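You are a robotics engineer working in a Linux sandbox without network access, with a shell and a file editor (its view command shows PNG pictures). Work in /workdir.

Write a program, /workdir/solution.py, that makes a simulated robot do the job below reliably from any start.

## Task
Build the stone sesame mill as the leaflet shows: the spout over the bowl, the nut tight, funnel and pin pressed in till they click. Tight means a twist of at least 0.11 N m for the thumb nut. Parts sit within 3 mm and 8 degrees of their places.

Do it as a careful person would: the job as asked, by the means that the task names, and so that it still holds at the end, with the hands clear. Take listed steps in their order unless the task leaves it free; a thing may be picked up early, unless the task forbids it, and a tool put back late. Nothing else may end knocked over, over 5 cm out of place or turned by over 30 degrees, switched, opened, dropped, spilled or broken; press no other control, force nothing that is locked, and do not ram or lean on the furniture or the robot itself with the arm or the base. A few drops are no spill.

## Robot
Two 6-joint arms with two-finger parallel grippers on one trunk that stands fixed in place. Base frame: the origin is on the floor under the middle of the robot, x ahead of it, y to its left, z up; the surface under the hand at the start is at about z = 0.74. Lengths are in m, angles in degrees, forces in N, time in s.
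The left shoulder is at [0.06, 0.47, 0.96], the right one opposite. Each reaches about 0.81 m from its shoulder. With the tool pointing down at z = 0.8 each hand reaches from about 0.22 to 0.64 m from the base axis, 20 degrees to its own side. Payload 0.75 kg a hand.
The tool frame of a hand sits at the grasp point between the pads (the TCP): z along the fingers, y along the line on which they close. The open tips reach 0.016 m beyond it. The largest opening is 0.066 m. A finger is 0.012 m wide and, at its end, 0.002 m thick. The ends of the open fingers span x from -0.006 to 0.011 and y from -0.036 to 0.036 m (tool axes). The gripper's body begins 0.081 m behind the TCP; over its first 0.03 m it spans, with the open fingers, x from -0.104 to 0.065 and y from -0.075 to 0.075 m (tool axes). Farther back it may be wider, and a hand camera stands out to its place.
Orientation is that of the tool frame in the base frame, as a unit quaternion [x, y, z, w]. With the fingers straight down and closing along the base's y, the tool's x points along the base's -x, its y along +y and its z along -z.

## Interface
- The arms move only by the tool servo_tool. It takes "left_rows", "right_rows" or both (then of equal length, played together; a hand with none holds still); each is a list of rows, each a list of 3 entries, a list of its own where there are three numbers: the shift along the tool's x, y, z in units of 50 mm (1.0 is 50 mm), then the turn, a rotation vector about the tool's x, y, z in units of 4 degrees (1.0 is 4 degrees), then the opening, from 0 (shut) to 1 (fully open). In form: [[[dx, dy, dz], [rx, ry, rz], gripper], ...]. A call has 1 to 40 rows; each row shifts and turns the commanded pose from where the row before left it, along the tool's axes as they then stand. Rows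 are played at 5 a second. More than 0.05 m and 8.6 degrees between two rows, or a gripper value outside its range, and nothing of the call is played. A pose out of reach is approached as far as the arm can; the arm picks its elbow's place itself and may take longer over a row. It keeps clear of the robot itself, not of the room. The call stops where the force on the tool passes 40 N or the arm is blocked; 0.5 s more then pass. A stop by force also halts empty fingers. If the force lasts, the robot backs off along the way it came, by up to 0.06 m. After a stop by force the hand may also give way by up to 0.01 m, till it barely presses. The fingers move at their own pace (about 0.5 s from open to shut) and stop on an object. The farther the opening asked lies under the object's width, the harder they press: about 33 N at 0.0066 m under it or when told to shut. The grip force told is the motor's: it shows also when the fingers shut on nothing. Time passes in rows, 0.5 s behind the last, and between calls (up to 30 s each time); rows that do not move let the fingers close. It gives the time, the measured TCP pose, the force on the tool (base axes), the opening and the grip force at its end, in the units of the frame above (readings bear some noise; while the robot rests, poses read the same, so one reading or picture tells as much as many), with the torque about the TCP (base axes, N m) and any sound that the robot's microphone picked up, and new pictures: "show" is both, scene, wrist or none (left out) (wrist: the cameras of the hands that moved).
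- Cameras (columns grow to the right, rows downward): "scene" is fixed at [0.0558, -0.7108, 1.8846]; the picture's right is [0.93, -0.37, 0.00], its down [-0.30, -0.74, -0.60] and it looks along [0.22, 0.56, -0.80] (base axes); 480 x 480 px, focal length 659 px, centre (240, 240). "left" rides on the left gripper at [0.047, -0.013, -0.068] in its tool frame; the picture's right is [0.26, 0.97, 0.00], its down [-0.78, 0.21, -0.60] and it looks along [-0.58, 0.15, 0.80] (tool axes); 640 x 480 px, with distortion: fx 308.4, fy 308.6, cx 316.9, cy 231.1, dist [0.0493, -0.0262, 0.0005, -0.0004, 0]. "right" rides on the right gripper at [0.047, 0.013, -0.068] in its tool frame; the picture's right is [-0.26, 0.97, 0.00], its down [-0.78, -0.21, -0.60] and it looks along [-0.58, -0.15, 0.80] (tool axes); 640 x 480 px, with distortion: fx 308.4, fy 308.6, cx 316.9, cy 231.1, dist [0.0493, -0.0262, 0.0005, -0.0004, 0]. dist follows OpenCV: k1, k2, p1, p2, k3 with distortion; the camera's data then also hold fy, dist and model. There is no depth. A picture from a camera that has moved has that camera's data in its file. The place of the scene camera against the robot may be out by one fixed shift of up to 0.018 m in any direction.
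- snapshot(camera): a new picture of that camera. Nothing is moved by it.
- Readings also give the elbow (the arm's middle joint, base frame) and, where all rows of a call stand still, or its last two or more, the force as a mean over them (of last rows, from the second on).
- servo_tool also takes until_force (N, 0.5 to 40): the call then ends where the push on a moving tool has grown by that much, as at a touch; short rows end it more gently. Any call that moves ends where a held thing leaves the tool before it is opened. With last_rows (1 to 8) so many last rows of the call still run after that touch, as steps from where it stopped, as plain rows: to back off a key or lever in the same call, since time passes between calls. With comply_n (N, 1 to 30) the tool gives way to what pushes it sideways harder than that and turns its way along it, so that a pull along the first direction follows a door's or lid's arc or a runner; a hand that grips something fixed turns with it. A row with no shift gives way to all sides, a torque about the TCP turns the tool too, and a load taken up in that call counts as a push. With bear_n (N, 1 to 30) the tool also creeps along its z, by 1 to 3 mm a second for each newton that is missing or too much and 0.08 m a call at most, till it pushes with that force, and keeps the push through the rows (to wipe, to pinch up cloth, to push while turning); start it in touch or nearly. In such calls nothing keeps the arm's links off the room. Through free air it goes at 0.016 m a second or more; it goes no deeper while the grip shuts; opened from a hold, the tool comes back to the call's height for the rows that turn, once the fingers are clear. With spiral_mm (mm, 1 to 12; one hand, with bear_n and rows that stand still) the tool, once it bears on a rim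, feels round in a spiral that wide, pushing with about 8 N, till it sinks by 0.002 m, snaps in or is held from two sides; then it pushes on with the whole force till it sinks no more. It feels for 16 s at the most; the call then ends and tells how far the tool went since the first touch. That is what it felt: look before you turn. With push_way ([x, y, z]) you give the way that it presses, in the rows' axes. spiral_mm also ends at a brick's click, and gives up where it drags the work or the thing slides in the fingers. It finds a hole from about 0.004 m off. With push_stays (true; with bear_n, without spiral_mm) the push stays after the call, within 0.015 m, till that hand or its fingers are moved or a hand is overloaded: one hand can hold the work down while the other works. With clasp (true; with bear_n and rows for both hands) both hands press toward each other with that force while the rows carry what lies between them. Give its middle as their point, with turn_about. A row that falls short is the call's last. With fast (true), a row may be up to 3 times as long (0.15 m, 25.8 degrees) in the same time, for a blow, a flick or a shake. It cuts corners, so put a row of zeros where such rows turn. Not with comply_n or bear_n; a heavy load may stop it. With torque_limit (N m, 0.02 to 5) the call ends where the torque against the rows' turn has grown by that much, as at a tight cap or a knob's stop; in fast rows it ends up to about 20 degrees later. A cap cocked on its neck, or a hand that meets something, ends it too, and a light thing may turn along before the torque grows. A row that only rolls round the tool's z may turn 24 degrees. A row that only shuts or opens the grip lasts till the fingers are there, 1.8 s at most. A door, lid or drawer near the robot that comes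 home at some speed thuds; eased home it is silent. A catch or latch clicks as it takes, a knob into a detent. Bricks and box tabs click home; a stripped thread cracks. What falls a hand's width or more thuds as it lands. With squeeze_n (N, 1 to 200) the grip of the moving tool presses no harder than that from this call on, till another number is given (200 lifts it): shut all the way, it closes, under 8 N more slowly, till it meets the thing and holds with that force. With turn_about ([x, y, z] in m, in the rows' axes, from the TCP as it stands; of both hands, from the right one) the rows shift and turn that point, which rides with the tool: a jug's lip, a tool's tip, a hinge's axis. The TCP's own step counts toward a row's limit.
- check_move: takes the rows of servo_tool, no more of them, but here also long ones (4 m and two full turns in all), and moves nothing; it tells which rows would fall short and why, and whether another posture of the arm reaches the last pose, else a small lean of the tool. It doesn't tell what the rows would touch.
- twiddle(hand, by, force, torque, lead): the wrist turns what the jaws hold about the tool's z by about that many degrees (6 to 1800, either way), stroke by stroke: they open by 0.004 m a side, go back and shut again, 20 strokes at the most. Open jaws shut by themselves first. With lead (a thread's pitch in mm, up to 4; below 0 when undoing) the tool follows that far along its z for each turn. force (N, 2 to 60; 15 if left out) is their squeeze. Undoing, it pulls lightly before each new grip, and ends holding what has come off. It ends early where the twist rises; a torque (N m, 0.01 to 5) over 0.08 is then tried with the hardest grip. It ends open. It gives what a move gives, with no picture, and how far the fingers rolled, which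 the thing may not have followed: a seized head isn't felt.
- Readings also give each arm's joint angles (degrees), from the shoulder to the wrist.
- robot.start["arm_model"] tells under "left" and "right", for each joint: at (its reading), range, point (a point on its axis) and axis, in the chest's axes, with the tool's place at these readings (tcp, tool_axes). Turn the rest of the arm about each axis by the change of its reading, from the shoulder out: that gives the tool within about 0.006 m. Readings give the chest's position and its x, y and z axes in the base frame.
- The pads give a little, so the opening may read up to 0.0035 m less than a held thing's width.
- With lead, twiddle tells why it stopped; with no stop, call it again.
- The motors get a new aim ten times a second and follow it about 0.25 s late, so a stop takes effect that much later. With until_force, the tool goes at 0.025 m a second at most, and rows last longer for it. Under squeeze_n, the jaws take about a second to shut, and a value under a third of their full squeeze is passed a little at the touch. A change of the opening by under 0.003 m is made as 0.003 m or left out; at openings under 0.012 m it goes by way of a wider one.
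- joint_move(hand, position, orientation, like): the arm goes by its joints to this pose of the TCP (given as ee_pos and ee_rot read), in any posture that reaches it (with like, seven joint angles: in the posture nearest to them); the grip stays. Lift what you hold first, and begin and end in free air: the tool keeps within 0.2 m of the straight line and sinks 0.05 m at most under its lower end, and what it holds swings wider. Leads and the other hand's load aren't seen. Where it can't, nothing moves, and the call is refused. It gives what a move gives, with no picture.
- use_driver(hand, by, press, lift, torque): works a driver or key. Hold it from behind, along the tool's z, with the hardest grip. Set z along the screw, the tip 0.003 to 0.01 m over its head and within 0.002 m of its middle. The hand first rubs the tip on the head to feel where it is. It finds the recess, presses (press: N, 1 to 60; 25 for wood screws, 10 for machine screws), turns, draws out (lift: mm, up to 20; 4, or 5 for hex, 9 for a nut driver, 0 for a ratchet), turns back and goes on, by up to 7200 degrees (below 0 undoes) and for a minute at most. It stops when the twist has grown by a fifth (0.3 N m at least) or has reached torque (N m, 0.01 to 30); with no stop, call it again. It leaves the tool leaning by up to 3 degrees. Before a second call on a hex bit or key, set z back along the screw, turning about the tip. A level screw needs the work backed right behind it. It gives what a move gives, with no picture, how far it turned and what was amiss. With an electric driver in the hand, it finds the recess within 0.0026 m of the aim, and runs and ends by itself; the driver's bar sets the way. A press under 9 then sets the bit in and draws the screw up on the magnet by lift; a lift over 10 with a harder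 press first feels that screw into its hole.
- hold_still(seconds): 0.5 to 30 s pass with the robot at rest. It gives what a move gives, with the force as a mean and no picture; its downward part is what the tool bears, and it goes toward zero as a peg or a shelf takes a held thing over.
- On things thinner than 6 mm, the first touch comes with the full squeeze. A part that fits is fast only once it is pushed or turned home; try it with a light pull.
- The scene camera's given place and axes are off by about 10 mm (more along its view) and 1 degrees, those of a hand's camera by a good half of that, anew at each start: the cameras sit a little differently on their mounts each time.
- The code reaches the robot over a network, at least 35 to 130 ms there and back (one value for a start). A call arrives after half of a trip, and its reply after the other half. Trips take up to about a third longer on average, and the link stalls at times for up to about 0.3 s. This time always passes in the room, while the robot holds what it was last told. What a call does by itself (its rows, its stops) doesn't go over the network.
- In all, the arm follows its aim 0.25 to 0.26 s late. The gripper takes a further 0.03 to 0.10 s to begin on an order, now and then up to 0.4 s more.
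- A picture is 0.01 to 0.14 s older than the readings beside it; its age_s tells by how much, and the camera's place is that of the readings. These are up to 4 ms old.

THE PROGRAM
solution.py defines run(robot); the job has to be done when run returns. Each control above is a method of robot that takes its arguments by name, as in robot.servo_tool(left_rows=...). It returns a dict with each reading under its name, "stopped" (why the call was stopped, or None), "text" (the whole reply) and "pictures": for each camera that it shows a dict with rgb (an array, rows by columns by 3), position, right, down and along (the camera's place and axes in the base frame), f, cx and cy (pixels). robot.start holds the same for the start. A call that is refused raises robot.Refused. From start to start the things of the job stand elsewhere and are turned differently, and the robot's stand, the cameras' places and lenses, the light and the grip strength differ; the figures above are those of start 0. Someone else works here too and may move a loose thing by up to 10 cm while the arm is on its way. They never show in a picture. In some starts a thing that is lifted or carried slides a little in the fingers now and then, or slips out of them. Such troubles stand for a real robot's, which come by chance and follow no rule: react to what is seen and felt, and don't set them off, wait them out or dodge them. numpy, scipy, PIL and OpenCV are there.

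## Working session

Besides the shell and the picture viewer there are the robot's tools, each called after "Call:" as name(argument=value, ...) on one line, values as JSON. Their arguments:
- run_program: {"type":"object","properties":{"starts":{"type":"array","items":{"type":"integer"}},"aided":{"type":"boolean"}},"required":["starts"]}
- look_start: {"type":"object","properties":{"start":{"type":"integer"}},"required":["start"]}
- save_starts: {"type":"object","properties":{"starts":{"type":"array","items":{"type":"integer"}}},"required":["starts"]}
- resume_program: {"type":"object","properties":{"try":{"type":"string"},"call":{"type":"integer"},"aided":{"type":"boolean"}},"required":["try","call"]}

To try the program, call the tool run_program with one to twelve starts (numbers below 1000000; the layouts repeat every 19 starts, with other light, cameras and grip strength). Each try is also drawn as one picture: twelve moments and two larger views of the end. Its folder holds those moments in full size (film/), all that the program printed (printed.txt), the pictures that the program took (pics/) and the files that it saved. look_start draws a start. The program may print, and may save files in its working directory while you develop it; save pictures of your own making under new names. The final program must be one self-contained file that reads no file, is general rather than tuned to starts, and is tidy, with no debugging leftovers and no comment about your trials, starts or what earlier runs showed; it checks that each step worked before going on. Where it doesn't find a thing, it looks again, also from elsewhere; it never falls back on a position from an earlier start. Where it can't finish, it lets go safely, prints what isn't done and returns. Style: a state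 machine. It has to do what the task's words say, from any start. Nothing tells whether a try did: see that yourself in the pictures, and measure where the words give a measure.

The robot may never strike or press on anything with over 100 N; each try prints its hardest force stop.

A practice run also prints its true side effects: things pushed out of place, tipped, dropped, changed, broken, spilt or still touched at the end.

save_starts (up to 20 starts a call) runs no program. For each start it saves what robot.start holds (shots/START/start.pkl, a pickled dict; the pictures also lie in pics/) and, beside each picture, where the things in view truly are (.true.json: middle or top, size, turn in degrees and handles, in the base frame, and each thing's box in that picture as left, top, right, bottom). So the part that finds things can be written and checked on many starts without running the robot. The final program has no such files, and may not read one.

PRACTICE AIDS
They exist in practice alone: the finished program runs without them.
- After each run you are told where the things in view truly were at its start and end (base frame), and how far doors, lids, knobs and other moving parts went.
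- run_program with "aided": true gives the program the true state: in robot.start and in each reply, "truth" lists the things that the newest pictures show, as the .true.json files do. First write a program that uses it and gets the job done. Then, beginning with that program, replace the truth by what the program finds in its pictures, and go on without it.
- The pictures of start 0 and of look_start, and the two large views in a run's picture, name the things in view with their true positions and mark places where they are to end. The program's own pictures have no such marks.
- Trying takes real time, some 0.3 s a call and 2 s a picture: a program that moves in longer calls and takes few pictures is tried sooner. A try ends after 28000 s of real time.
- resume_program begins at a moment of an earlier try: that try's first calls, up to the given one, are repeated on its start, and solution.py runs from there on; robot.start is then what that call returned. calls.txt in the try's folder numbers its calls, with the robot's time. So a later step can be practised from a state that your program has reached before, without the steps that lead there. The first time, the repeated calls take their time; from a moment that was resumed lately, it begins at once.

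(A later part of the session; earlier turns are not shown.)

```bash
cd /workdir; cat src/60_plan.py; sed -n '/def tighten/,/def verify/p' w/src_bak5/80_build.py; cat w/dev.py; cat w/mk.sh; cat w/e6.py; cat w/tr.sh
```

```text
# ---------------------------------------------------------------- planning grasps and views

HEADINGS = np.arange(0, 360, 10)
PAD_MIDDLE = 3 * MM
SIGHT = unit([-0.42, 0.0, 0.91])


def box_points(x0, x1, half_width, z0, z1):
    axes = [np.linspace(a, b, int(abs(b - a) / 14) + 2) for a, b in ((x0, x1), (-half_width, half_width), (z0, z1))]
    x, y, z = (grid.ravel() for grid in np.meshgrid(*axes))
    return np.c_[x, y, z][(x == x0) | (x == x1) | (np.abs(y) == half_width) | (z == z0)]


# The gripper's rail, its camera, the bracket opposite the camera and the wrist.
BODY = np.vstack([box_points(-20, 20, 76, -70, -97), box_points(20, 67, 28, -66, -90), box_points(-110, -30, 27, -93, -120)]
                 + [ring(45, z, count=10) for z in (-130, -170, -210)]) * MM


def hand_cloud(width):
    """Points on the fingers and the gripper's body, each with the room that it needs."""
    corners = finger_corners(width, np.array([16.5, 13, 9, 4, -1, -7, -13, -20, -28, -36, -44, -53, -62]))
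    corners[..., 1] = np.clip(corners[..., 1], -width / 2 - 0.033, width / 2 + 0.033)
    fingers = np.concatenate([corners, (corners + corners[:, :, [1, 3, 0, 2]]) / 2], 2).reshape(-1, 3)
    return np.vstack([np.c_[fingers, 1 * MM + 0.06 * (16.5 * MM - fingers[:, 2])], np.c_[BODY, np.full(len(BODY), 7 * MM)]])


@dataclass(frozen=True)
class Hold:
    """How a part is held: with the fingers closing across its axis on a band of this width.

    `spots` pair a height on its axis with the tool z that meets it, in mm, the best first;
    `leans` are the angles between axis and fingers; `squeeze` and `weight` are in N. To press, the hand
    goes down by `plunge` from there, and leaning fingers meet the axis with their leading corners.
    """
    width: float
    spots: tuple
    leans: tuple
    squeeze: float
    weight: float = 0.0
    plunge: float = 0.0

    @property
    def opening(self):
        return min(self.width + 0.011, FULL_OPENING)

    @cached_property
    def grasps(self):
        """Tool poses in the part's frame, by style and heading."""
        styles = [(height * MM * UP, [PAD_MIDDLE + 0.12 * MM * lean * bool(self.plunge), 0, depth * MM], leaning(HEADINGS, lean))
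                  for height, depth in self.spots for lean in self.leans]
        return Pose(np.concatenate([spot - axes @ pad for spot, pad, axes in styles]), np.concatenate([axes for *_, axes in styles]))

    @cached_property
    def drawbacks(self):
        """What speaks against each style."""
        return np.array([0.1 * rank + 0.004 * abs(lean) + 0.1 * (lean < 0) for rank in range(len(self.spots)) for lean in self.leans])


STEEP = (0, 10, 20, 28, 35, 40, 45, 50, 55, 60, -15, -28)
FLAT = STEEP + (66, 73, -40, -48, -56)
ANY = FLAT + (85, 100, 115, -70, -90, -110)
HOLDS = {
    bowl: Hold(0.058, ((32, 4), (32, 8)), STEEP, 20, 0.6),
    pan: Hold(0.0396, ((11.5, 14), (13, 14)), STEEP, 200, 2.5),
    bed: Hold(0.0302, ((32, 13), (33.5, 13)), STEEP, 200, 5.0),
    runner: Hold(0.040, ((36.5, 12), (38.5, 12)), STEEP, 200, 6.0),
    collar: Hold(0.026, ((8, 13), (9.5, 13)), STEEP, 20),
    nut: Hold(0.030, ((10, 11), (12, 13)), STEEP, 20),
    funnel: Hold(0.0334, ((38, 9), (38, 12.5)), ANY, 20),
    pin: Hold(0.010, ((30, 12.5), (34, 14.5), (44, 13.5), (24, 13.5), (6, 13)), ANY, 200),
    grip: Hold(0.0222, ((33, 8), (36, 12)), FLAT, 20),
}
# Friction doesn't bear the push: the open fingers wedge in the funnel's mouth, and slide onto the pin's flange.
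PRESSES = {funnel: Hold(0.004, ((51.5, 11),), STEEP, 0, plunge=9 * MM), pin: Hold(0.010, ((22, 14.5), (25, 14.5)), STEEP, 200, plunge=3 * MM)}


@dataclass
class Move:
    """One carrying of a part. `grasp` is the tool in the part's frame; `taken` and `held` are the part in the
    tool's frame, as the fingers shut on it and as it was last seen."""
    worth: float
    arm: Arm
    grasp: Pose
    goal: Pose
    to_seat: bool = True
    taken: Pose = None
    held: Pose = None


def squared(kind, pose):
    """A round part's pose, turned about its own axis so that its y is level."""
    if kind.period:
        return pose
    return Pose(pose.p, about_z(bearing(pose.axis)) @ about_y(angle_between(pose.axis, UP)))


def spins(kind):
    """The turns about its axis with which a part may be put down. The runner can be turned once it is on."""
    return np.arange(0, 360, 10 if kind is runner else kind.period or 10)


class Planner:
    """Chooses grasps, views and routes. `whim` blurs its ranking, so that what has failed is tried another way."""

    def __init__(self, arms, scene):
        self.arms, self.scene = arms, scene
        self.whim, self.random = 0.0, np.random.default_rng(0)

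    def rise(self, kind, pose):
        """How far a part has to be lifted from a pose to be free of all beneath it."""
        points, rest = pose.place(kind.shape.points), self.scene.supposing(kind, None)
        blocked = [lift for lift in np.arange(0.03, 0.16, 0.004) if rest.gaps(points + lift * UP).min() < 0.014]
        return max(blocked, default=0.03) + 0.004

    def merits(self, kind, pose, grasps, hold):
        """How well each arm can take or leave a part at a pose with each grasp; below 0 where it can't.

        A stretched elbow mistakes its own friction for force, the more so under load.
        """
        rise, hover = self.rise(kind, pose), self.scene.hover(kind, pose)
        pose = pose.moved(-hover * UP) if abs(hover) < 4 * MM else pose
        tools, reach = pose @ grasps, []
        for arm in self.arms:
            low, high = arm.joints_for(tools), arm.joints_for(tools.moved(rise * UP))
            ease = np.minimum(np.minimum(joint_margin(low), joint_margin(high)) / 15,
                              (np.minimum(low, high)[:, 2] - JOINT_LOW[2]) / (25 + 5 * hold.weight))
            reach.append(np.where(np.abs(low - high).max(1) < 50, np.minimum(ease, 1), -1))
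        reach = np.array(reach)
        room = np.where(reach.max(0) > 0, 2.5 * MM, -1.0)
        there, gone, wide = self.scene.supposing(kind, pose), self.scene.supposing(kind, None), hand_cloud(hold.opening)
        for scene, cloud, lift in ((there, wide[:16], 0.0), (there, wide[::7], 0.0), (there, wide, 0.0), (there, wide, 0.01),
                                   (there, wide, 0.025), (gone, hand_cloud(hold.width if hold.squeeze else hold.opening), -hold.plunge)):
            chosen = np.flatnonzero(room > 0)
            if len(chosen):
                room[chosen] = np.minimum(room[chosen], scene.clearance(tools[chosen].moved(lift * UP), cloud))
        merits = 1 + np.sqrt(np.abs(room) / (2.5 * MM)) + np.sqrt(np.abs(reach)) + self.whim * self.random.random(reach.shape)
        return np.where((room > 0) & (reach > 0), merits, -9)

    def options(self, kind, pose, holds=HOLDS):
        """The merits of a part's usual grasps, by arm, style and heading."""
        return self.merits(kind, pose, holds[kind].grasps, holds[kind]).reshape(2, -1, len(HEADINGS))

    def pair(self, kind, taking, leaving, goal):
        """The best move to a goal, given the options at both ends."""
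        leaving = np.stack([np.roll(leaving, -spin // 10, 2) for spin in spins(kind)], -1)
        worth = taking[..., None] + leaving - HOLDS[kind].drawbacks[:, None, None]
        worth -= 0.002 * np.abs(wrapped(spins(kind), kind.period or 10))
        arm, style, heading, k = np.unravel_index(worth.argmax(), worth.shape)
        return Move(worth.max(), self.arms[arm], HOLDS[kind].grasps[style * len(HEADINGS) + heading],
                    goal @ upright([0, 0, 0], spins(kind)[k]))

    def stopovers(self, kind):
        """Poses in which a part can be put down for a while."""
        for x, y, _ in self.scene.free_spots(kind):
            for heading in range(0, kind.period or (360 if kind.tilts[0] else 1), 60):
                pose = resting(kind, about_z(heading) @ about_y(kind.tilts[0]), x, y)
                pose = pose.moved(-self.scene.hover(kind, pose) * UP)
                if self.scene.supposing(kind, None).gaps(pose.moved(0.01 * UP).place(kind.shape.points)).min() > 7 * MM:
                    yield pose

    def move(self, kind, seat):
        """The next move of a part: to its seat, or else to a stopover from which that can be done."""
        taking, leaving = self.options(kind, self.scene.poses[kind]), self.options(kind, seat)
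        best = self.pair(kind, taking, leaving, seat)
        for stopover in self.stopovers(kind) if taking.max() > 0 and leaving.max() > 0 else ():
            if best.worth > (3.6 if best.to_seat else 4.2):
                break
            there = self.options(kind, stopover)
            first = self.pair(kind, taking, there, stopover)
            worth = min(first.worth, self.pair(kind, there, leaving, seat).worth - 0.8)
            best = max(best, replace(first, worth=worth, to_seat=False), key=lambda move: move.worth)
        return best if best.worth > 0 else None

    def leaving(self, kind, move, goal):
        """The move changed to end at a goal, for the part as it now lies in the hand, or None."""
        turns = spins(kind)
        grasps = Pose(np.zeros((len(turns), 3)), about_z(turns)) @ move.held.inverse()
        merits = self.merits(kind, goal, grasps, HOLDS[kind])[self.arms.index(move.arm)] - 0.004 * np.abs(wrapped(turns))
        return replace(move, goal=goal @ upright([0, 0, 0], turns[merits.argmax()])) if merits.max() > 0 else None

    def pressing(self, kind):
        """The arm and the grasp that yield least in pressing a part home."""
        pose, hold, choices = self.scene.poses[kind], PRESSES[kind], []
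        for arm, merits in zip(self.arms, self.options(kind, pose, PRESSES) - hold.drawbacks[:, None]):
            for k in np.flatnonzero(merits > 0):
                q = arm.joints_for(pose @ hold.grasps[k])
                choices.append((merits.flat[k] - np.sum((arm.give(q, push=20) / 5) ** 2) - 0.02 * max(55 - q[2], 0), arm, hold.grasps[k]))
        if not choices:
            raise Trouble(f"no hand can press the {kind.name}")
        return max(choices, key=lambda choice: choice[0])[1:]

    def stroke(self, kind):
        """The arm and the run of tool poses, in the part's frame, that turn it farthest clockwise."""
        pose, grasps, count = self.scene.poses[kind], HOLDS[kind].grasps, len(HEADINGS)
        runs = []
        for arm, options in zip(self.arms, self.options(kind, pose)):
            postures = arm.joints_for(pose @ grasps)
            for style, first in np.argwhere(options > 2.2):
                run = style * count + (first - np.arange(13)) % count
                good = (options.ravel()[run] > 2.2) & (np.abs(np.diff(postures[run], axis=0, prepend=postures[run[:1]])).max(1) < 25)
                run = run[:np.argmin(np.r_[good, False])]
                runs.append((len(run) + 6 * (options.ravel()[run].min() - HOLDS[kind].drawbacks[style]), arm, grasps[run]))
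        if not runs:
            raise Trouble(f"no hand can turn the {kind.name}")
        return max(runs, key=lambda run: run[0])[1:]

    def vantages(self, arm, target, distance, wishes):
        """For each wished heading (from the arm's own) and lean, the nearest free tool pose that shows the target."""
        headings, leans, scales = (grid.ravel() for grid in np.meshgrid(np.arange(-90, 91, 10), np.arange(-25, 56, 5), [1, 1.25, 1.6]))
        axes = leaning(bearing(target - SHOULDER[arm.side]) + headings, leans)
        tools = Pose(target - (axes @ (CAMERA_PLACE[arm.side] + distance * scales[:, None] * SIGHT)[..., None])[..., 0], axes)
        postures = arm.joints_for(tools)
        free = np.flatnonzero((joint_margin(postures) > 3) & (postures[:, 2] > 30))
        free = free[self.scene.clearance(tools[free], hand_cloud(FULL_OPENING)) > 0.018]
        chosen = [free[np.argmin(np.hypot(headings[free] - heading, leans[free] - lean) + 50 * scales[free])]
                  for heading, lean in wishes if len(free)]
        return [tools[k] for k in dict.fromkeys(chosen)]

    def route(self, arm, end, cloud, scene, pace=1.0):
        """Postures that ease from the present one to another, arching over whatever stands between."""
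        count = int(1.3 * len(arm.between(arm.goal, end)) / pace) + 2
        shares = (1 - np.cos(np.linspace(0, np.pi, count + 1)))[:, None] / 2
        arch, best = np.sqrt(np.abs(np.sin(np.pi * shares))) * [0, -1, 0, 0, 0, 0], None
        for height in (0, 2, 4, 7, 10, 14, 19, 25):
            postures = arm.goal + shares * (end - arm.goal) + height * arch
            tools = arm.tool_at(postures)
            room = scene.clearance(tools, cloud)
            gone = [np.linalg.norm(tools.p - tools.p[k], axis=1) for k in (0, -1)]
            spare = (room - np.minimum(0.02, np.minimum(room[0] + 0.1 * gone[0], room[-1] + 0.1 * gone[1]))).min()
            if best is None or spare > best[0]:
                best = spare, postures[1:]
            if spare > -2 * MM:
                break
        return best[1]


    def tighten(self):
        """Runs the nut down stroke by stroke till it takes the twist asked for.

        The twist is what the hand reads beyond the friction of the same stroke with the nut running free. The
        fingers slip on the nut before the mill turns along; their squeeze is raised only as far as is needed.
        """
        arm, run = self.planner.stroke(nut)
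        self.reach_for(arm, run[0], HOLDS[nut])
        plog('   stroke', arm.side, len(run.p))  # DEV
        free, twists, squeeze, step = [], [0.0], 8.0, THREAD_PITCH * (len(run.p) - 1) / len(HEADINGS)
        postures = list(arm.joints_for(self.scene.poses[nut] @ run))
        for number in range(int(0.011 / step) + 12):
            if number:
                arm.grip(0.0, squeeze)
            arm.follow(postures, push=1.5)
            reading = arm.reply[arm.side + "_moment"][2]
            height = (self.scene.poses[nut].p - self.seat(nut).p)[2]
            free += [reading] * int(not number or height > 2.5 * MM)
            twists.append(reading - np.median(free))
            st(arm, 'stroke %d h %.2f twist %.2f squeeze %.0f grip %s yaw %s' % (number, height * 1e3, twists[-1], squeeze, arm.reply[arm.side + '_finger_force'], TRUTH.get('thumb nut', {}).get('yaw')))  # DEV
            stalled = height < 2.5 * MM and twists[-1] > 0.05
            self.tight = stalled and min(twists[-2:]) > (1.8 if squeeze < 40 else 1.2) * TIGHT
            if self.tight:
                self.let_go()
                return State.VERIFY
            if height < 5.5 * MM and twists[-1] < 1.8 * TIGHT:
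                squeeze = max(1.3 * squeeze if stalled else squeeze + 0.3, 11)
            arm.grip(HOLDS[nut].opening)
            self.scene.poses[nut] = pose = self.scene.poses[nut].moved(-step * UP * (number > 0 and not stalled))
            postures = list(arm.joints_for(pose @ run))[-6 if stalled else 0:]
            arm.follow(postures[::-1])
            arm.learn(0.4)
            seen = self.refit(nut, [arm.snapshot()], freedom(0.3, 1.2, 0.1, 0.1))
            if not convincing(nut, seen, expected=True):
                raise Trouble("the thumb nut isn't on the spindle")
            self.scene.poses[nut] = pose.moved(0.4 * (seen.pose.p - pose.p) * UP)
        raise Trouble("the thumb nut doesn't come tight")

    def verify(self):
import pickle, time, os, json
np.set_printoptions(precision=4, suppress=True, linewidth=170)
def plog(*a):
    with open('log.txt','a') as f: print(*a,file=f)
TRUTH={}
class Tap:
    "counts calls and keeps the truth"
    def __init__(s,robot):
        s.r=robot; s.start=robot.start; s.Refused=robot.Refused; s.n=0; s.note(robot.start); s.pics=[]
    def note(s,rep):
        for t in rep.get('truth',[]) or []: TRUTH[t['name']]=t
    def __getattr__(s,name):
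        f=getattr(s.r,name)
        def call(**kw):
            if s.n>1500: raise RuntimeError('too many calls')
            rep=f(**kw); s.n+=1; s.note(rep)
            t=rep.get('text','')
            odd=[l for l in t.split('\n') if not l.startswith(('left_','right_','chest','time','taken')) and 'joints allow' not in l and 'stops so far' not in l]
            if odd or rep.get('stopped'): plog('   call',s.n,name,odd or rep.get('stopped'))
            return rep
        return call
def strip(arm):
    a=object.__new__(Arm); a.__dict__.update({k:v for k,v in arm.__dict__.items() if k not in('robot','reply')}); return a
def dumpviews(name,arms,views,**extra):
    A={a.side:{k:v for k,v in a.__dict__.items() if k not in('robot','reply','mount')}|{'mount':(a.mount.p,a.mount.R)} for a in arms}
    V=[dict(side=v.arm.side,K=v.K,rgb=cv2.imencode('.png',v.rgb)[1],q=v.q,width=v.width) for v in views]
    pickle.dump(dict(arms=A,views=V,truth=dict(TRUTH),**extra),open(name,'wb'))
def loadviews(name):
    D=pickle.load(open(name,'rb')); arms={}
    for s,d in D['arms'].items():
        a=object.__new__(Arm); a.load=0; a.__dict__.update(d); a.mount=Pose(*d['mount']); arms[s]=a
    V=[]
    for d in D['views']:
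        v=object.__new__(View); v.arm=arms[d['side']]; v.K=d['K']; v.rgb=cv2.imdecode(d['rgb'],1); v.q=d['q']; v.width=d['width']; V.append(v)
    return arms,V,D

T0=time.time(); KEEP=[]; HERE='/workdir/w/'
TN={bowl:'sesame bowl',pan:'catch pan',bed:'furrowed millstone',runner:'runner stone',collar:'brass collar',nut:'thumb nut',funnel:'copper funnel',pin:'handle pin',grip:'wooden grip'}
KINDS={k.name:k for k in FIXED+LOOSE}
def st(arm,tag): plog('     ',tag,'lag',(arm.lag*1e3).round(1),'dq',(arm.q-arm.goal).round(2),'F',arm.reply[arm.side+'_force'],'M',arm.reply[arm.side+'_moment'],'w %.1f'%(arm.width*1e3),'n',arm.robot.n)
def truth_rel(W,kinds):
    if 'truth' not in W.robot.start: return
    W.robot.snapshot(camera='scene')
    if 'mill base' not in TRUTH: plog('   no base in truth'); return
    b=TRUTH['mill base']; B=upright(np.array(b['centre'])-about_z(b['yaw'])[:,0]*.035-[0,0,.086],b['yaw'])
    plog('   TRUTH base',b['centre'],b['yaw'],b['tilt'],*['| %s %s yaw %.0f tilt %d'%(n,(B.local(t['centre'])*1e3).round(0),wrapped(t['yaw']-b['yaw']),t['tilt']) for n,t in TRUTH.items() if n in [TN[k] for k in kinds]])
class Pk(pickle.Pickler):
    def persistent_id(s,o):
        if isinstance(o,Kind): return ('kind',o.name)
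        if isinstance(o,Tap): return ('robot',)
        if isinstance(o,type) and o.__name__ in ('Pose','Arm','Scene','Planner','Move','Builder','View','Fit'): return ('class',o.__name__)
class Un(pickle.Unpickler):
    robot=None
    def persistent_load(s,i): return KINDS[i[1]] if i[0]=='kind' else s.robot if i[0]=='robot' else globals()[i[1]]
def light(W):
    for a in W.arms: a.reply={k:v for k,v in a.reply.items() if k!='pictures'}
def checkpoint(W,state):
    if state.name in ('CHOOSE','TIGHTEN','ENTER','PRESS','FINISH','RECOVER','PLAN'):
        light(W); os.makedirs('ck',exist_ok=True)
        import gzip
        with gzip.open('ck/%d_%s_%s.pkl'%(W.robot.n,state.name,W.kind.name.split()[0] if W.kind else ''),'wb',1) as f:
            spots=W.scene.spots; W.scene.spots=None; Pk(f).dump((W,state.name,W.robot.n)); W.scene.spots=spots
def restore(path,robot=None):
    import gzip
    u=Un(gzip.open(path,'rb')); u.robot=robot; W,name,n=u.load(); W.scene.spots=area_spots(CELL,TABLE_TOP)
    if robot: robot.n=n
    if not hasattr(W,'arm'): W.arm=W.move.arm if W.move else W.arms[0]; W.tight=False; W.planner.whim=0; W.planner.random=np.random.default_rng(0)
    return W,State[name]
def dumpkeep(W):
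    views=list({id(v):v for _,_,vs in KEEP for v in vs}.values())
    dumpviews('v.pkl',W.arms,views,keep=[(k.name,(p.p,p.R),[[id(x) for x in views].index(id(v)) for v in vs]) for k,p,vs in KEEP])
def sideviews(W):
    kind,arm=W.kind,W.move.arm
    if kind not in (nut,funnel,pin,grip): return
    ob=W.partner(arm); sg=1 if ob.side=='right' else -1; vs=[]; part=arm.pose@W.move.held; W.scene.poses[kind]=part
    for tl in W.planner.vantages(ob,part.p,.2,[(10*sg,45),(-35*sg,45)]):
        W.go(ob,ob.joints_for(tl)); vs.append(ob.snapshot())
    W.park(ob); plog('   expected off',((part.p-W.move.goal.p)*1e3).round(1))
    W.refit(kind,vs,freedom(1.5,1.5,1,1),1); W.refit(SEATS[kind].on,vs,freedom(1,1,.2,.5),1)
def devrun(robot):
    robot=Tap(robot); path=open(HERE+'resume.txt').read().strip()
    W,state=restore(path,robot) if path else (Builder(robot),State.SURVEY)
    try: W.run(state)
    finally: dumpkeep(W)
#!/bin/bash
cat "$@" > /workdir/solution.py
def dev_overtighten(W,arm,run,pose):
    plog('   ',arm.reply['text'][:600].replace('\n',' / '))
    W.robot.snapshot(camera=arm.side); plog('   ',TRUTH.get('thumb nut'))
run=devrun
#!/bin/bash
# troubles of a run, with the state in which each came
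for d in runs/$1_start*; do echo "== $d $(grep -c '' $d/log.txt) lines; last: $(grep -E '^[A-Z_]+ ' $d/log.txt | tail -1)"; awk '/^[A-Z_]+ .*n [0-9]+ t/{s=$0} /^TROUBLE/{print "   " s " :: " substr($0,9,110)}' $d/log.txt | head -${2:-8}; [ -s $d/printed.txt ] && head -c 600 $d/printed.txt; done
```

```bash
cd /workdir; cat w/t3.py; for s in 1 3 7 8; do echo == $s; grep -h "stroke" runs/028_start$s/log.txt | sed -E 's/lag.*F /F /' | cut -c1-170 | tail -14; done; cat runs/028_start1/printed.txt | head -30; ls runs/028_start1
```

```text
import re,glob,numpy as np
for d in sorted(glob.glob('runs/029_start*')):
    L=open(d+'/log.txt').read().split('TIGHTEN')
    if len(L)<2: continue
    R=[]
    for l in L[1].split('\n'):
        m=re.search(r'stroke h (\S+) tight \d squeeze (\d+) grip (\S+) yaw (\S+) lag \[(.*?)\].*M \[.*, (\S+)\]',l)
        if m: R.append([float(m[1]),float(m[2]),float(m[3]),float(m[4]),np.hypot(*map(float,m[5].split()[:2])),float(m[6])])
    if not R: continue
    R=np.array(R); free=R[R[:,0]>2.5,5]; f=np.median(free); dy=(np.r_[0,-np.diff(R[:,3])]+20)%360-20
    print(d[-2:],'free %.2f max %+.2f'%(f,free.max()-f),' '.join('%.0f:%+.2f%s%s'%(r[1],r[5]-f,'' if y<5 else '(%.0f)'%y,'!' if r[4]>7 else '') for r,y in zip(R,dy) if r[0]<1.7))
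== 1
      stroke 9 h 5.42 twist 0.05 squeeze 8 grip 8.0 yaw 3.0 F [-7.8, -15.7, -0.2] M [0.17, -0.26, 0.25] w 29.0 n 395
      stroke 10 h 4.96 twist 0.02 squeeze 11 grip 9.4 yaw -109.0 F [-10.4, -16.5, 1.2] M [0.21, -0.11, 0.22] w 29.4 n 400
      stroke 11 h 4.58 twist 0.02 squeeze 11 grip 8.9 yaw 148.0 F [-7.6, -15.1, 0.9] M [0.27, -0.12, 0.22] w 28.6 n 405
      stroke 12 h 4.20 twist -0.05 squeeze 12 grip 9.5 yaw 28.0 F [-8.2, -16.3, 0.3] M [0.15, -0.28, 0.15] w 28.6 n 410
      stroke 13 h 3.77 twist 0.03 squeeze 12 grip 9.5 yaw -89.0 F [-10.2, -17.6, 0.6] M [0.17, -0.23, 0.23] w 28.9 n 415
      stroke 14 h 3.33 twist -0.03 squeeze 12 grip 10.0 yaw 156.0 F [-8.9, -16.8, 0.3] M [0.25, -0.13, 0.17] w 29.3 n 420
      stroke 15 h 2.84 twist 0.00 squeeze 13 grip 9.1 yaw 57.0 F [-10.2, -17.3, 0.6] M [0.18, -0.23, 0.2] w 28.6 n 425
      stroke 16 h 2.50 twist 0.01 squeeze 13 grip 10.3 yaw -61.0 F [-8.6, -16.8, 0.9] M [0.26, 0.01, 0.21] w 28.6 n 430
      stroke 17 h 2.10 twist -0.02 squeeze 13 grip 11.4 yaw 180.0 F [-8.1, -15.1, 0.5] M [0.24, -0.1, 0.18] w 28.5 n 435
      stroke 18 h 1.71 twist 0.03 squeeze 13 grip 11.6 yaw 67.0 F [-10.3, -17.2, 0.4] M [0.25, -0.14, 0.23] w 29.3 n 440
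      stroke 19 h 1.41 twist 0.08 squeeze 14 grip 11.6 yaw -32.0 F [-8.1, -15.8, -0.2] M [0.25, -0.11, 0.28] w 28.3 n 445
      stroke 20 h 1.32 twist 0.19 squeeze 18 grip 17.1 yaw -49.0 F [-12.2, -19.6, 0.2] M [0.26, 0.0, 0.39] w 29.1 n 450
      stroke 21 h 1.16 twist 0.22 squeeze 23 grip 18.8 yaw -49.0 F [-10.6, -17.6, 1.0] M [0.29, -0.07, 0.42] w 29.0 n 455
      stroke 22 h 1.22 twist 0.24 squeeze 23 grip 19.2 yaw -49.0 F [-11.1, -19.1, 0.7] M [0.19, -0.16, 0.44] w 29.0 n 460
== 3
      stroke 16 h 1.28 twist -0.02 squeeze 14 grip 12.7 yaw -156.0 F [-11.6, 8.6, -0.2] M [-0.13, -0.39, 0.09] w 28.4 n 407
      stroke 17 h 0.89 twist -0.02 squeeze 14 grip 12.7 yaw 84.0 F [-11.9, 9.2, 0.1] M [-0.17, -0.4, 0.09] w 28.4 n 412
      stroke 18 h 0.38 twist 0.13 squeeze 14 grip 12.9 yaw -35.0 F [-10.8, 7.9, -0.7] M [-0.12, -0.36, 0.24] w 28.4 n 417
   stroke left 13
      stroke 0 h -1.10 twist 0.00 squeeze 8 grip 0.0 yaw -35.0 F [-11.2, 10.9, -1.8] M [-0.08, -0.32, 0.08] w 41.0 n 430
      stroke 1 h -0.62 twist 0.07 squeeze 11 grip 10.3 yaw -41.0 F [-12.3, 10.6, -0.2] M [-0.05, -0.33, 0.15] w 29.2 n 435
      stroke 2 h 0.21 twist 0.14 squeeze 14 grip 14.0 yaw -47.0 F [-13.6, 12.8, -0.3] M [-0.12, -0.34, 0.22] w 29.2 n 440
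   stroke left 13
      stroke 0 h -1.03 twist 0.00 squeeze 8 grip 0.1 yaw -47.0 F [-11.4, 10.8, -1.0] M [-0.22, -0.18, 0.11] w 41.0 n 453
      stroke 1 h -0.66 twist 0.12 squeeze 11 grip 11.6 yaw -47.0 F [-13.1, 10.7, 0.6] M [-0.11, -0.33, 0.23] w 29.2 n 458
      stroke 2 h 0.14 twist 0.13 squeeze 14 grip 14.2 yaw -47.0 F [-13.1, 12.4, -0.6] M [-0.16, -0.29, 0.24] w 29.2 n 463
      stroke 3 h 0.64 twist 0.16 squeeze 19 grip 15.9 yaw -47.0 F [-13.3, 11.4, -0.3] M [-0.07, -0.32, 0.27] w 29.2 n 468
      stroke 4 h 0.82 twist 0.28 squeeze 24 grip 25.4 yaw -48.0 F [-11.0, 9.4, 0.0] M [-0.04, -0.28, 0.39] w 29.2 n 473
      stroke 5 h 0.88 twist 0.21 squeeze 24 grip 24.8 yaw -48.0 F [-9.9, 7.6, -0.4] M [0.02, -0.27, 0.32] w 29.2 n 478
== 7
      stroke 9 h 4.12 twist 0.02 squeeze 12 grip 9.7 yaw 143.0 F [-16.7, 10.3, -0.2] M [-0.07, -0.3, 0.11] w 28.6 n 334
      stroke 10 h 3.68 twist 0.01 squeeze 12 grip 11.7 yaw 23.0 F [-16.9, 11.2, -0.4] M [-0.05, -0.29, 0.1] w 28.6 n 339
      stroke 11 h 3.28 twist 0.02 squeeze 12 grip 11.5 yaw -97.0 F [-17.4, 12.0, 1.2] M [-0.08, -0.22, 0.11] w 28.6 n 344
      stroke 12 h 2.91 twist 0.02 squeeze 13 grip 11.2 yaw 143.0 F [-17.0, 10.9, 0.5] M [-0.03, -0.28, 0.11] w 28.6 n 349
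      stroke 13 h 2.48 twist -0.06 squeeze 13 grip 12.1 yaw 23.0 F [-15.8, 9.7, 0.5] M [-0.14, -0.38, 0.03] w 28.6 n 354
      stroke 14 h 2.11 twist 0.02 squeeze 13 grip 11.6 yaw -97.0 F [-15.6, 10.1, 0.6] M [-0.1, -0.35, 0.11] w 28.6 n 359
      stroke 15 h 1.60 twist 0.01 squeeze 13 grip 11.0 yaw 143.0 F [-13.9, 7.8, 0.6] M [-0.1, -0.2, 0.1] w 28.6 n 364
      stroke 16 h 1.21 twist 0.00 squeeze 14 grip 12.1 yaw 23.0 F [-16.7, 10.4, 0.3] M [-0.3, -0.18, 0.09] w 28.6 n 369
      stroke 17 h 0.84 twist 0.07 squeeze 14 grip 11.6 yaw -97.0 F [-15.9, 10.0, 0.5] M [-0.27, -0.15, 0.16] w 28.6 n 374
      stroke 18 h 1.16 twist -0.01 squeeze 18 grip 17.2 yaw -147.0 F [-17.9, 12.0, 0.0] M [-0.16, -0.32, 0.08] w 29.0 n 379
      stroke 19 h 0.56 twist 0.13 squeeze 19 grip 18.3 yaw 134.0 F [-16.7, 10.7, 0.0] M [-0.05, -0.26, 0.22] w 29.0 n 384
      stroke 20 h 0.48 twist 0.15 squeeze 24 grip 23.0 yaw 134.0 F [-15.6, 10.5, -0.1] M [-0.07, -0.26, 0.24] w 28.8 n 389
      stroke 21 h 0.32 twist 0.24 squeeze 31 grip 30.9 yaw 134.0 F [-17.4, 11.0, -1.3] M [-0.11, -0.29, 0.33] w 28.8 n 394
      stroke 22 h 0.38 twist 0.22 squeeze 31 grip 31.1 yaw 134.0 F [-17.5, 10.6, -0.5] M [-0.14, -0.3, 0.31] w 28.8 n 399
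== 8
      stroke 11 h 4.12 twist 0.01 squeeze 12 grip 10.8 yaw -31.0 F [-8.2, -16.3, 0.5] M [0.26, -0.14, 0.24] w 28.4 n 359
      stroke 12 h 3.56 twist 0.01 squeeze 12 grip 10.5 yaw -151.0 F [-8.1, -16.3, 1.9] M [0.16, -0.04, 0.24] w 28.4 n 364
      stroke 13 h 3.14 twist -0.04 squeeze 12 grip 10.5 yaw 89.0 F [-9.0, -16.5, 3.6] M [0.13, -0.1, 0.19] w 28.4 n 369
      stroke 14 h 2.68 twist -0.01 squeeze 13 grip 11.4 yaw -31.0 F [-7.5, -14.7, 0.5] M [0.33, -0.02, 0.22] w 28.4 n 374
      stroke 15 h 2.27 twist 0.01 squeeze 13 grip 11.2 yaw -152.0 F [-8.2, -16.7, 2.0] M [0.32, -0.15, 0.24] w 28.4 n 379
      stroke 16 h 1.93 twist 0.02 squeeze 13 grip 11.6 yaw 89.0 F [-8.6, -17.8, 2.8] M [0.16, -0.08, 0.25] w 28.8 n 384
      stroke 17 h 1.49 twist 0.02 squeeze 13 grip 12.2 yaw -31.0 F [-9.7, -18.4, 1.6] M [0.2, -0.11, 0.25] w 28.4 n 389
      stroke 18 h 0.97 twist 0.24 squeeze 14 grip 13.3 yaw -141.0 F [-9.4, -18.4, 0.7] M [0.23, -0.1, 0.47] w 29.2 n 394
   stroke right 13
      stroke 0 h -0.29 twist 0.00 squeeze 8 grip 0.0 yaw -141.0 F [-10.8, -17.2, -0.8] M [0.33, 0.01, 0.21] w 41.0 n 410
      stroke 1 h 0.19 twist 0.23 squeeze 11 grip 8.6 yaw -141.0 F [-9.6, -17.3, 0.8] M [0.25, -0.19, 0.44] w 29.2 n 415
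      stroke 2 h 0.67 twist 0.16 squeeze 11 grip 9.1 yaw -141.0 F [-8.1, -17.3, 0.5] M [0.32, -0.01, 0.37] w 29.2 n 420
      stroke 3 h 0.95 twist 0.24 squeeze 14 grip 13.3 yaw -141.0 F [-7.2, -17.4, 0.6] M [0.35, -0.03, 0.45] w 28.8 n 425
      stroke 4 h 1.15 twist 0.27 squeeze 14 grip 12.9 yaw -141.0 F [-8.4, -16.1, -0.6] M [0.21, -0.22, 0.48] w 29.2 n 430
calls.txt
ck
film
film.png
log.txt
pics
printed.txt
solution.py
survey.pkl
v.pkl
```

```bash
cd /workdir; cat w/ed.py; cp -r src w/src_bak6; for k in bowl catch furrowed runner brass thumb funnel handle wooden; do echo -n "$k: "; cat runs/02[89]_start*/log.txt | awk -v k="$k" '/^[A-Z_]+ /{v=($1=="VERIFY" && $2==k)} v&&/refit/{print; v=0}' | sed -E 's/.*sup ([0-9.]+) n [0-9]+ moved \[([^]]*)\].*/\1 \2/' | awk '{printf "%.2f(%.1f,%.1f) ", $1, sqrt($2*$2+$3*$3), $4}'; echo; done; cat w/L.py
```

```text
import sys
def sub(path, old, new, count=1):
    s=open(path).read()
    assert s.count(old)>=1, ('missing', path, old[:60])
    assert count!=1 or s.count(old)==1, ('ambiguous', path, old[:60])
    open(path,'w').write(s.replace(old,new))
def func(path, name, new, indent='    '):
    "replaces the def of that name"
    import re
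    s=open(path).read()
    m=re.search(r'^%sdef %s\(.*?(?=^%s\S|^\S|\Z)'%(indent,name,indent) if indent else r'^def %s\(.*?(?=^\S|\Z)'%name, s, re.S|re.M)
    assert m, name
    tail=re.search(r'\n*$', m.group(0)).group(0)
    open(path,'w').write(s[:m.start()]+new.strip('\n')+tail+s[m.end():] if new else s[:m.start()]+s[m.end():])
bowl: 0.47(1.9,1.4) 0.62(1.3,-0.4) 0.52(1.2,-0.8) 0.44(1.1,-0.7) 0.47(2.6,1.2) 0.48(1.6,-0.1) 0.56(1.8,-0.7) 0.42(1.6,1.9) 0.49(2.7,0.9) 0.49(0.5,-0.4) 0.46(1.4,-0.0) 0.56(1.3,-0.1) 0.56(0.8,0.0) 0.49(2.1,-0.5) 0.51(0.9,0.1) 0.28(5.3,0.5) 0.22(4.2,1.1) 0.24(5.1,0.5) 0.22(4.9,0.3) 0.23(4.9,0.4) 0.21(4.2,1.1) 0.25(4.4,1.1) 0.28(5.5,0.5) 0.41(0.6,-0.3) 0.47(0.6,-0.1) 0.43(1.2,-0.1) 0.50(1.8,-0.4) 0.45(0.1,-0.6) 0.48(1.0,-0.9) 
catch: 0.44(0.2,-0.7) 0.41(0.2,-0.9) 0.41(0.3,-0.7) 0.48(0.4,-0.7) 0.43(0.2,-1.0) 0.46(0.1,-0.9) 0.41(0.4,-0.5) 0.41(0.6,-1.1) 0.47(0.4,-0.5) 0.45(0.5,-0.8) 0.41(0.6,-0.1) 0.48(0.4,-1.0) 0.42(0.1,-0.7) 0.46(0.5,-1.0) 0.36(0.5,-0.9) 0.49(0.4,-0.9) 0.45(0.4,-0.7) 0.46(0.4,-0.8) 0.43(0.4,-0.9) 0.49(0.4,-1.0) 
furrowed: 0.45(0.5,1.0) 0.37(0.2,0.5) 0.47(0.2,0.5) 0.50(0.7,0.1) 0.41(0.1,0.3) 0.52(0.3,0.6) 0.46(0.7,1.0) 0.44(0.3,0.2) 0.45(0.3,0.8) 0.49(0.6,0.4) 0.46(0.0,0.9) 0.47(0.7,0.5) 0.45(0.4,1.0) 0.47(0.7,0.2) 0.45(0.6,0.7) 0.51(0.3,1.1) 0.49(0.3,0.1) 0.41(0.4,1.2) 0.40(0.6,0.5) 0.46(0.4,0.1) 
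runner: 0.47(0.4,0.2) 0.48(0.4,-0.4) 0.39(0.3,-0.5) 0.43(0.5,-0.1) 0.50(0.6,-0.6) 0.50(0.4,-0.1) 0.44(0.5,0.1) 0.45(0.2,0.0) 0.53(0.6,-0.3) 0.42(0.4,-0.2) 0.45(0.4,0.0) 0.41(0.1,-0.1) 0.47(0.4,0.0) 0.44(0.1,0.1) 0.53(0.4,-0.4) 0.53(0.8,-0.5) 0.51(0.8,-0.2) 0.40(0.4,0.2) 0.43(0.4,0.2) 0.42(0.2,0.2) 0.44(0.4,0.0) 0.51(0.4,0.1) 0.50(0.1,0.3) 0.53(0.3,0.0) 0.49(0.2,-0.0) 0.42(0.3,1.1) 0.46(0.8,0.5) 0.44(0.4,0.3) 0.44(0.4,-0.3) 0.44(0.0,-0.6) 0.49(0.6,-0.6) 0.48(0.5,-0.5) 0.48(0.4,-0.3) 0.48(0.5,-0.3) 0.45(0.4,-0.2) 0.46(0.2,-0.1) 0.49(0.4,-0.3) 0.41(0.5,-0.3) 0.43(0.5,-0.5) 0.45(0.3,0.0) 0.48(0.2,0.1) 0.50(0.3,-0.3) 0.50(0.5,-0.2) 0.38(0.4,0.2) 0.38(0.4,-0.3) 0.38(0.4,-0.1) 0.49(0.2,-0.3) 0.45(0.2,-0.1) 
brass: 0.51(0.6,-0.3) 0.48(0.9,0.1) 0.41(0.2,-0.0) 0.44(0.5,-0.1) 0.50(0.6,0.1) 0.40(0.4,-0.2) 0.39(0.5,-0.2) 0.57(0.5,0.1) 0.55(0.1,0.2) 0.43(0.6,0.2) 0.51(0.6,-0.1) 0.47(0.3,-0.0) 0.41(0.5,0.1) 0.41(0.4,-0.3) 0.51(0.5,0.0) 0.49(0.4,0.2) 0.42(0.3,-0.4) 0.49(0.3,-0.1) 0.35(0.4,-0.0) 0.47(0.4,0.2) 
thumb: 0.43(0.4,1.1) 0.46(0.7,1.4) 0.49(0.4,1.1) 0.38(0.2,1.3) 0.47(0.0,1.2) 0.41(1.2,-0.1) 
funnel: 0.40(1.3,1.1) 0.52(0.2,0.8) 0.47(1.2,-0.0) 0.46(1.1,0.5) 0.54(0.7,0.5) 0.45(0.6,0.4) 
handle: 0.58(0.9,0.9) 0.53(1.0,0.4) 0.53(2.5,2.1) 0.61(1.7,-0.1) 0.59(1.7,0.5) 0.61(0.6,0.6) 
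wooden: 0.65(1.1,-0.2) 0.58(0.8,-0.2) 0.62(0.3,-0.2) 0.62(0.4,-0.2) 0.63(0.5,0.2) 
import glob,sys
for _f in sorted(glob.glob('/workdir/src/*.py'))+['/workdir/w/dev.py']: exec(compile(open(_f).read(),_f,'exec'))
from PIL import Image, ImageDraw
def montage(ims,cols,out='/workdir/w/t0.png'):
    h=max(i.shape[0] for i in ims); w=max(i.shape[1] for i in ims); rows=(len(ims)+cols-1)//cols
    M=np.zeros((rows*h,cols*w,3),np.uint8)
    for k,i in enumerate(ims): M[k//cols*h:k//cols*h+i.shape[0],k%cols*w:k%cols*w+i.shape[1]]=i
    Image.fromarray(M).save(out)
def facing(v,centre,half,n=400,up=UP,gamma=1.0):
    "re-rendered picture looking straight at centre, world up on top; returns image and projector"
    c=v.camera; z=unit(np.array(centre)-c.p); x=unit(np.cross(z,up)); y=np.cross(z,x); R=np.c_[x,y,z]
    f=n/2/half*np.linalg.norm(np.array(centre)-c.p); K=np.array([[f,0,n/2],[0,f,n/2],[0,0,1]])
    H=v.K@c.R.T@R@np.linalg.inv(K)
    im=cv2.warpPerspective(v.rgb,H,(n,n),flags=cv2.WARP_INVERSE_MAP|cv2.INTER_CUBIC)
    if gamma!=1: im=(255*(im/255.)**gamma).astype(np.uint8)
    def pr(P):
        L=(np.asarray(P)-c.p)@R; return L[...,:2]/L[...,2:]*f+n/2
    return im,pr
NAME={'sesame bowl':'BOWL','catch pan':'PAN','furrowed millstone':'BED','runner stone':'RUNNER','brass collar':'COLLAR','thumb nut':'NUT','copper funnel':'FUNNEL','handle pin':'PIN','wooden grip':'GRIP','mill base':'BASE'}
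def overlay(v,shape,pose,half,n=480,cam=None,gamma=.75,centre=None):
    c=pose.place([0,0,shape.height/2]) if centre is None else centre
    im,pr=facing(v,c,half,n,gamma=gamma); im=im.copy()
    P,T,w=shape.edges(pose.local(v.camera.p),half/22); P=pose.place(P); ok=v.shows(v.project(P))
    for p,o in zip(pr(P),ok):
        if np.abs(p).max()<5000: cv2.circle(im,(int(p[0]*16),int(p[1]*16)),14,(0,255,0) if o else (255,0,0),-1,cv2.LINE_AA,4)
    return im
def sees(v,p,dmax=.35):
    L=v.camera.local(p); return L[2]>.03 and np.linalg.norm(L)<dmax and v.shows(v.pixels(L))
def tilt_of(pose): return angle_between(pose.axis,UP)
def truth_fit(n,t,V,dmax=.42):
    sh=globals()[NAME[n]]; c=np.array(t['centre'])
    if n=='catch pan': c=c-about_z(t['yaw'])[:,0]*.014
    vs=[v for v in V if sees(v,c,dmax)]; best=None
    for az in (range(0,360,30) if t['tilt']>3 else [0]):
        R=about_z(az)@about_y(t['tilt']) if t['tilt']>3 else about_z(t['yaw']); g=Pose(c-R[:,2]*sh.height/2,R)
        if not vs: return None,vs,None
        f=fit_shape(sh,g,in_room(vs),freedom(3,2,1,8 if t['tilt']>3 else 1,UP) if t['tilt']<=3 else freedom(3,2,4,10))
        if best is None or f.support>best.support: best=f
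    return best,vs,(best.pose.place([0,0,sh.height/2])-c)*1e3
def truth_report(V,T):
    for n in NAME:
        if n in T and n not in('mill base','handle pin','copper funnel'):
            f,vs,d=truth_fit(n,T[n],V)
            if f: print('    %-20s'%n,T[n]['centre'],len(vs),'sup %.2f'%f.support,d.round(1))
SV={**{s:f'/workdir/w/sv{s}.pkl' for s in (0,1,5)},**{s:f'/workdir/runs/012_start{s}/v.pkl' for s in (2,3,4,6,7,8,9,10)}}
def tune(build,par,cases,keys=None,steps=(1,.5,.25),spread=None,rounds=2):
    "cases: [pose, views]; coordinate ascent on support"
    spread=freedom(.6,.6,.4,.6) if spread is None else spread
    def ev(p,keep=False):
        sh=build(**p); s=0
        for c in cases:
            f=fit_shape(sh,c[0],in_room(c[1]),spread,searches=0); s+=f.support
            if keep: c[0]=f.pose
        return s/len(cases)
    ev(par,True); best=ev(par); print('start %.3f'%best)
    for st in steps:
        for r in range(rounds):
            for k in keys or par:
                for d in (st,-st):
                    while True:
                        p=dict(par); p[k]+=d; s=ev(p)
                        if s>best+.0005: par,best=p,s
                        else: break
            ev(par,True); best=ev(par)
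        print('%.3f'%best,{k:round(v,2) for k,v in par.items()})
    return par
```

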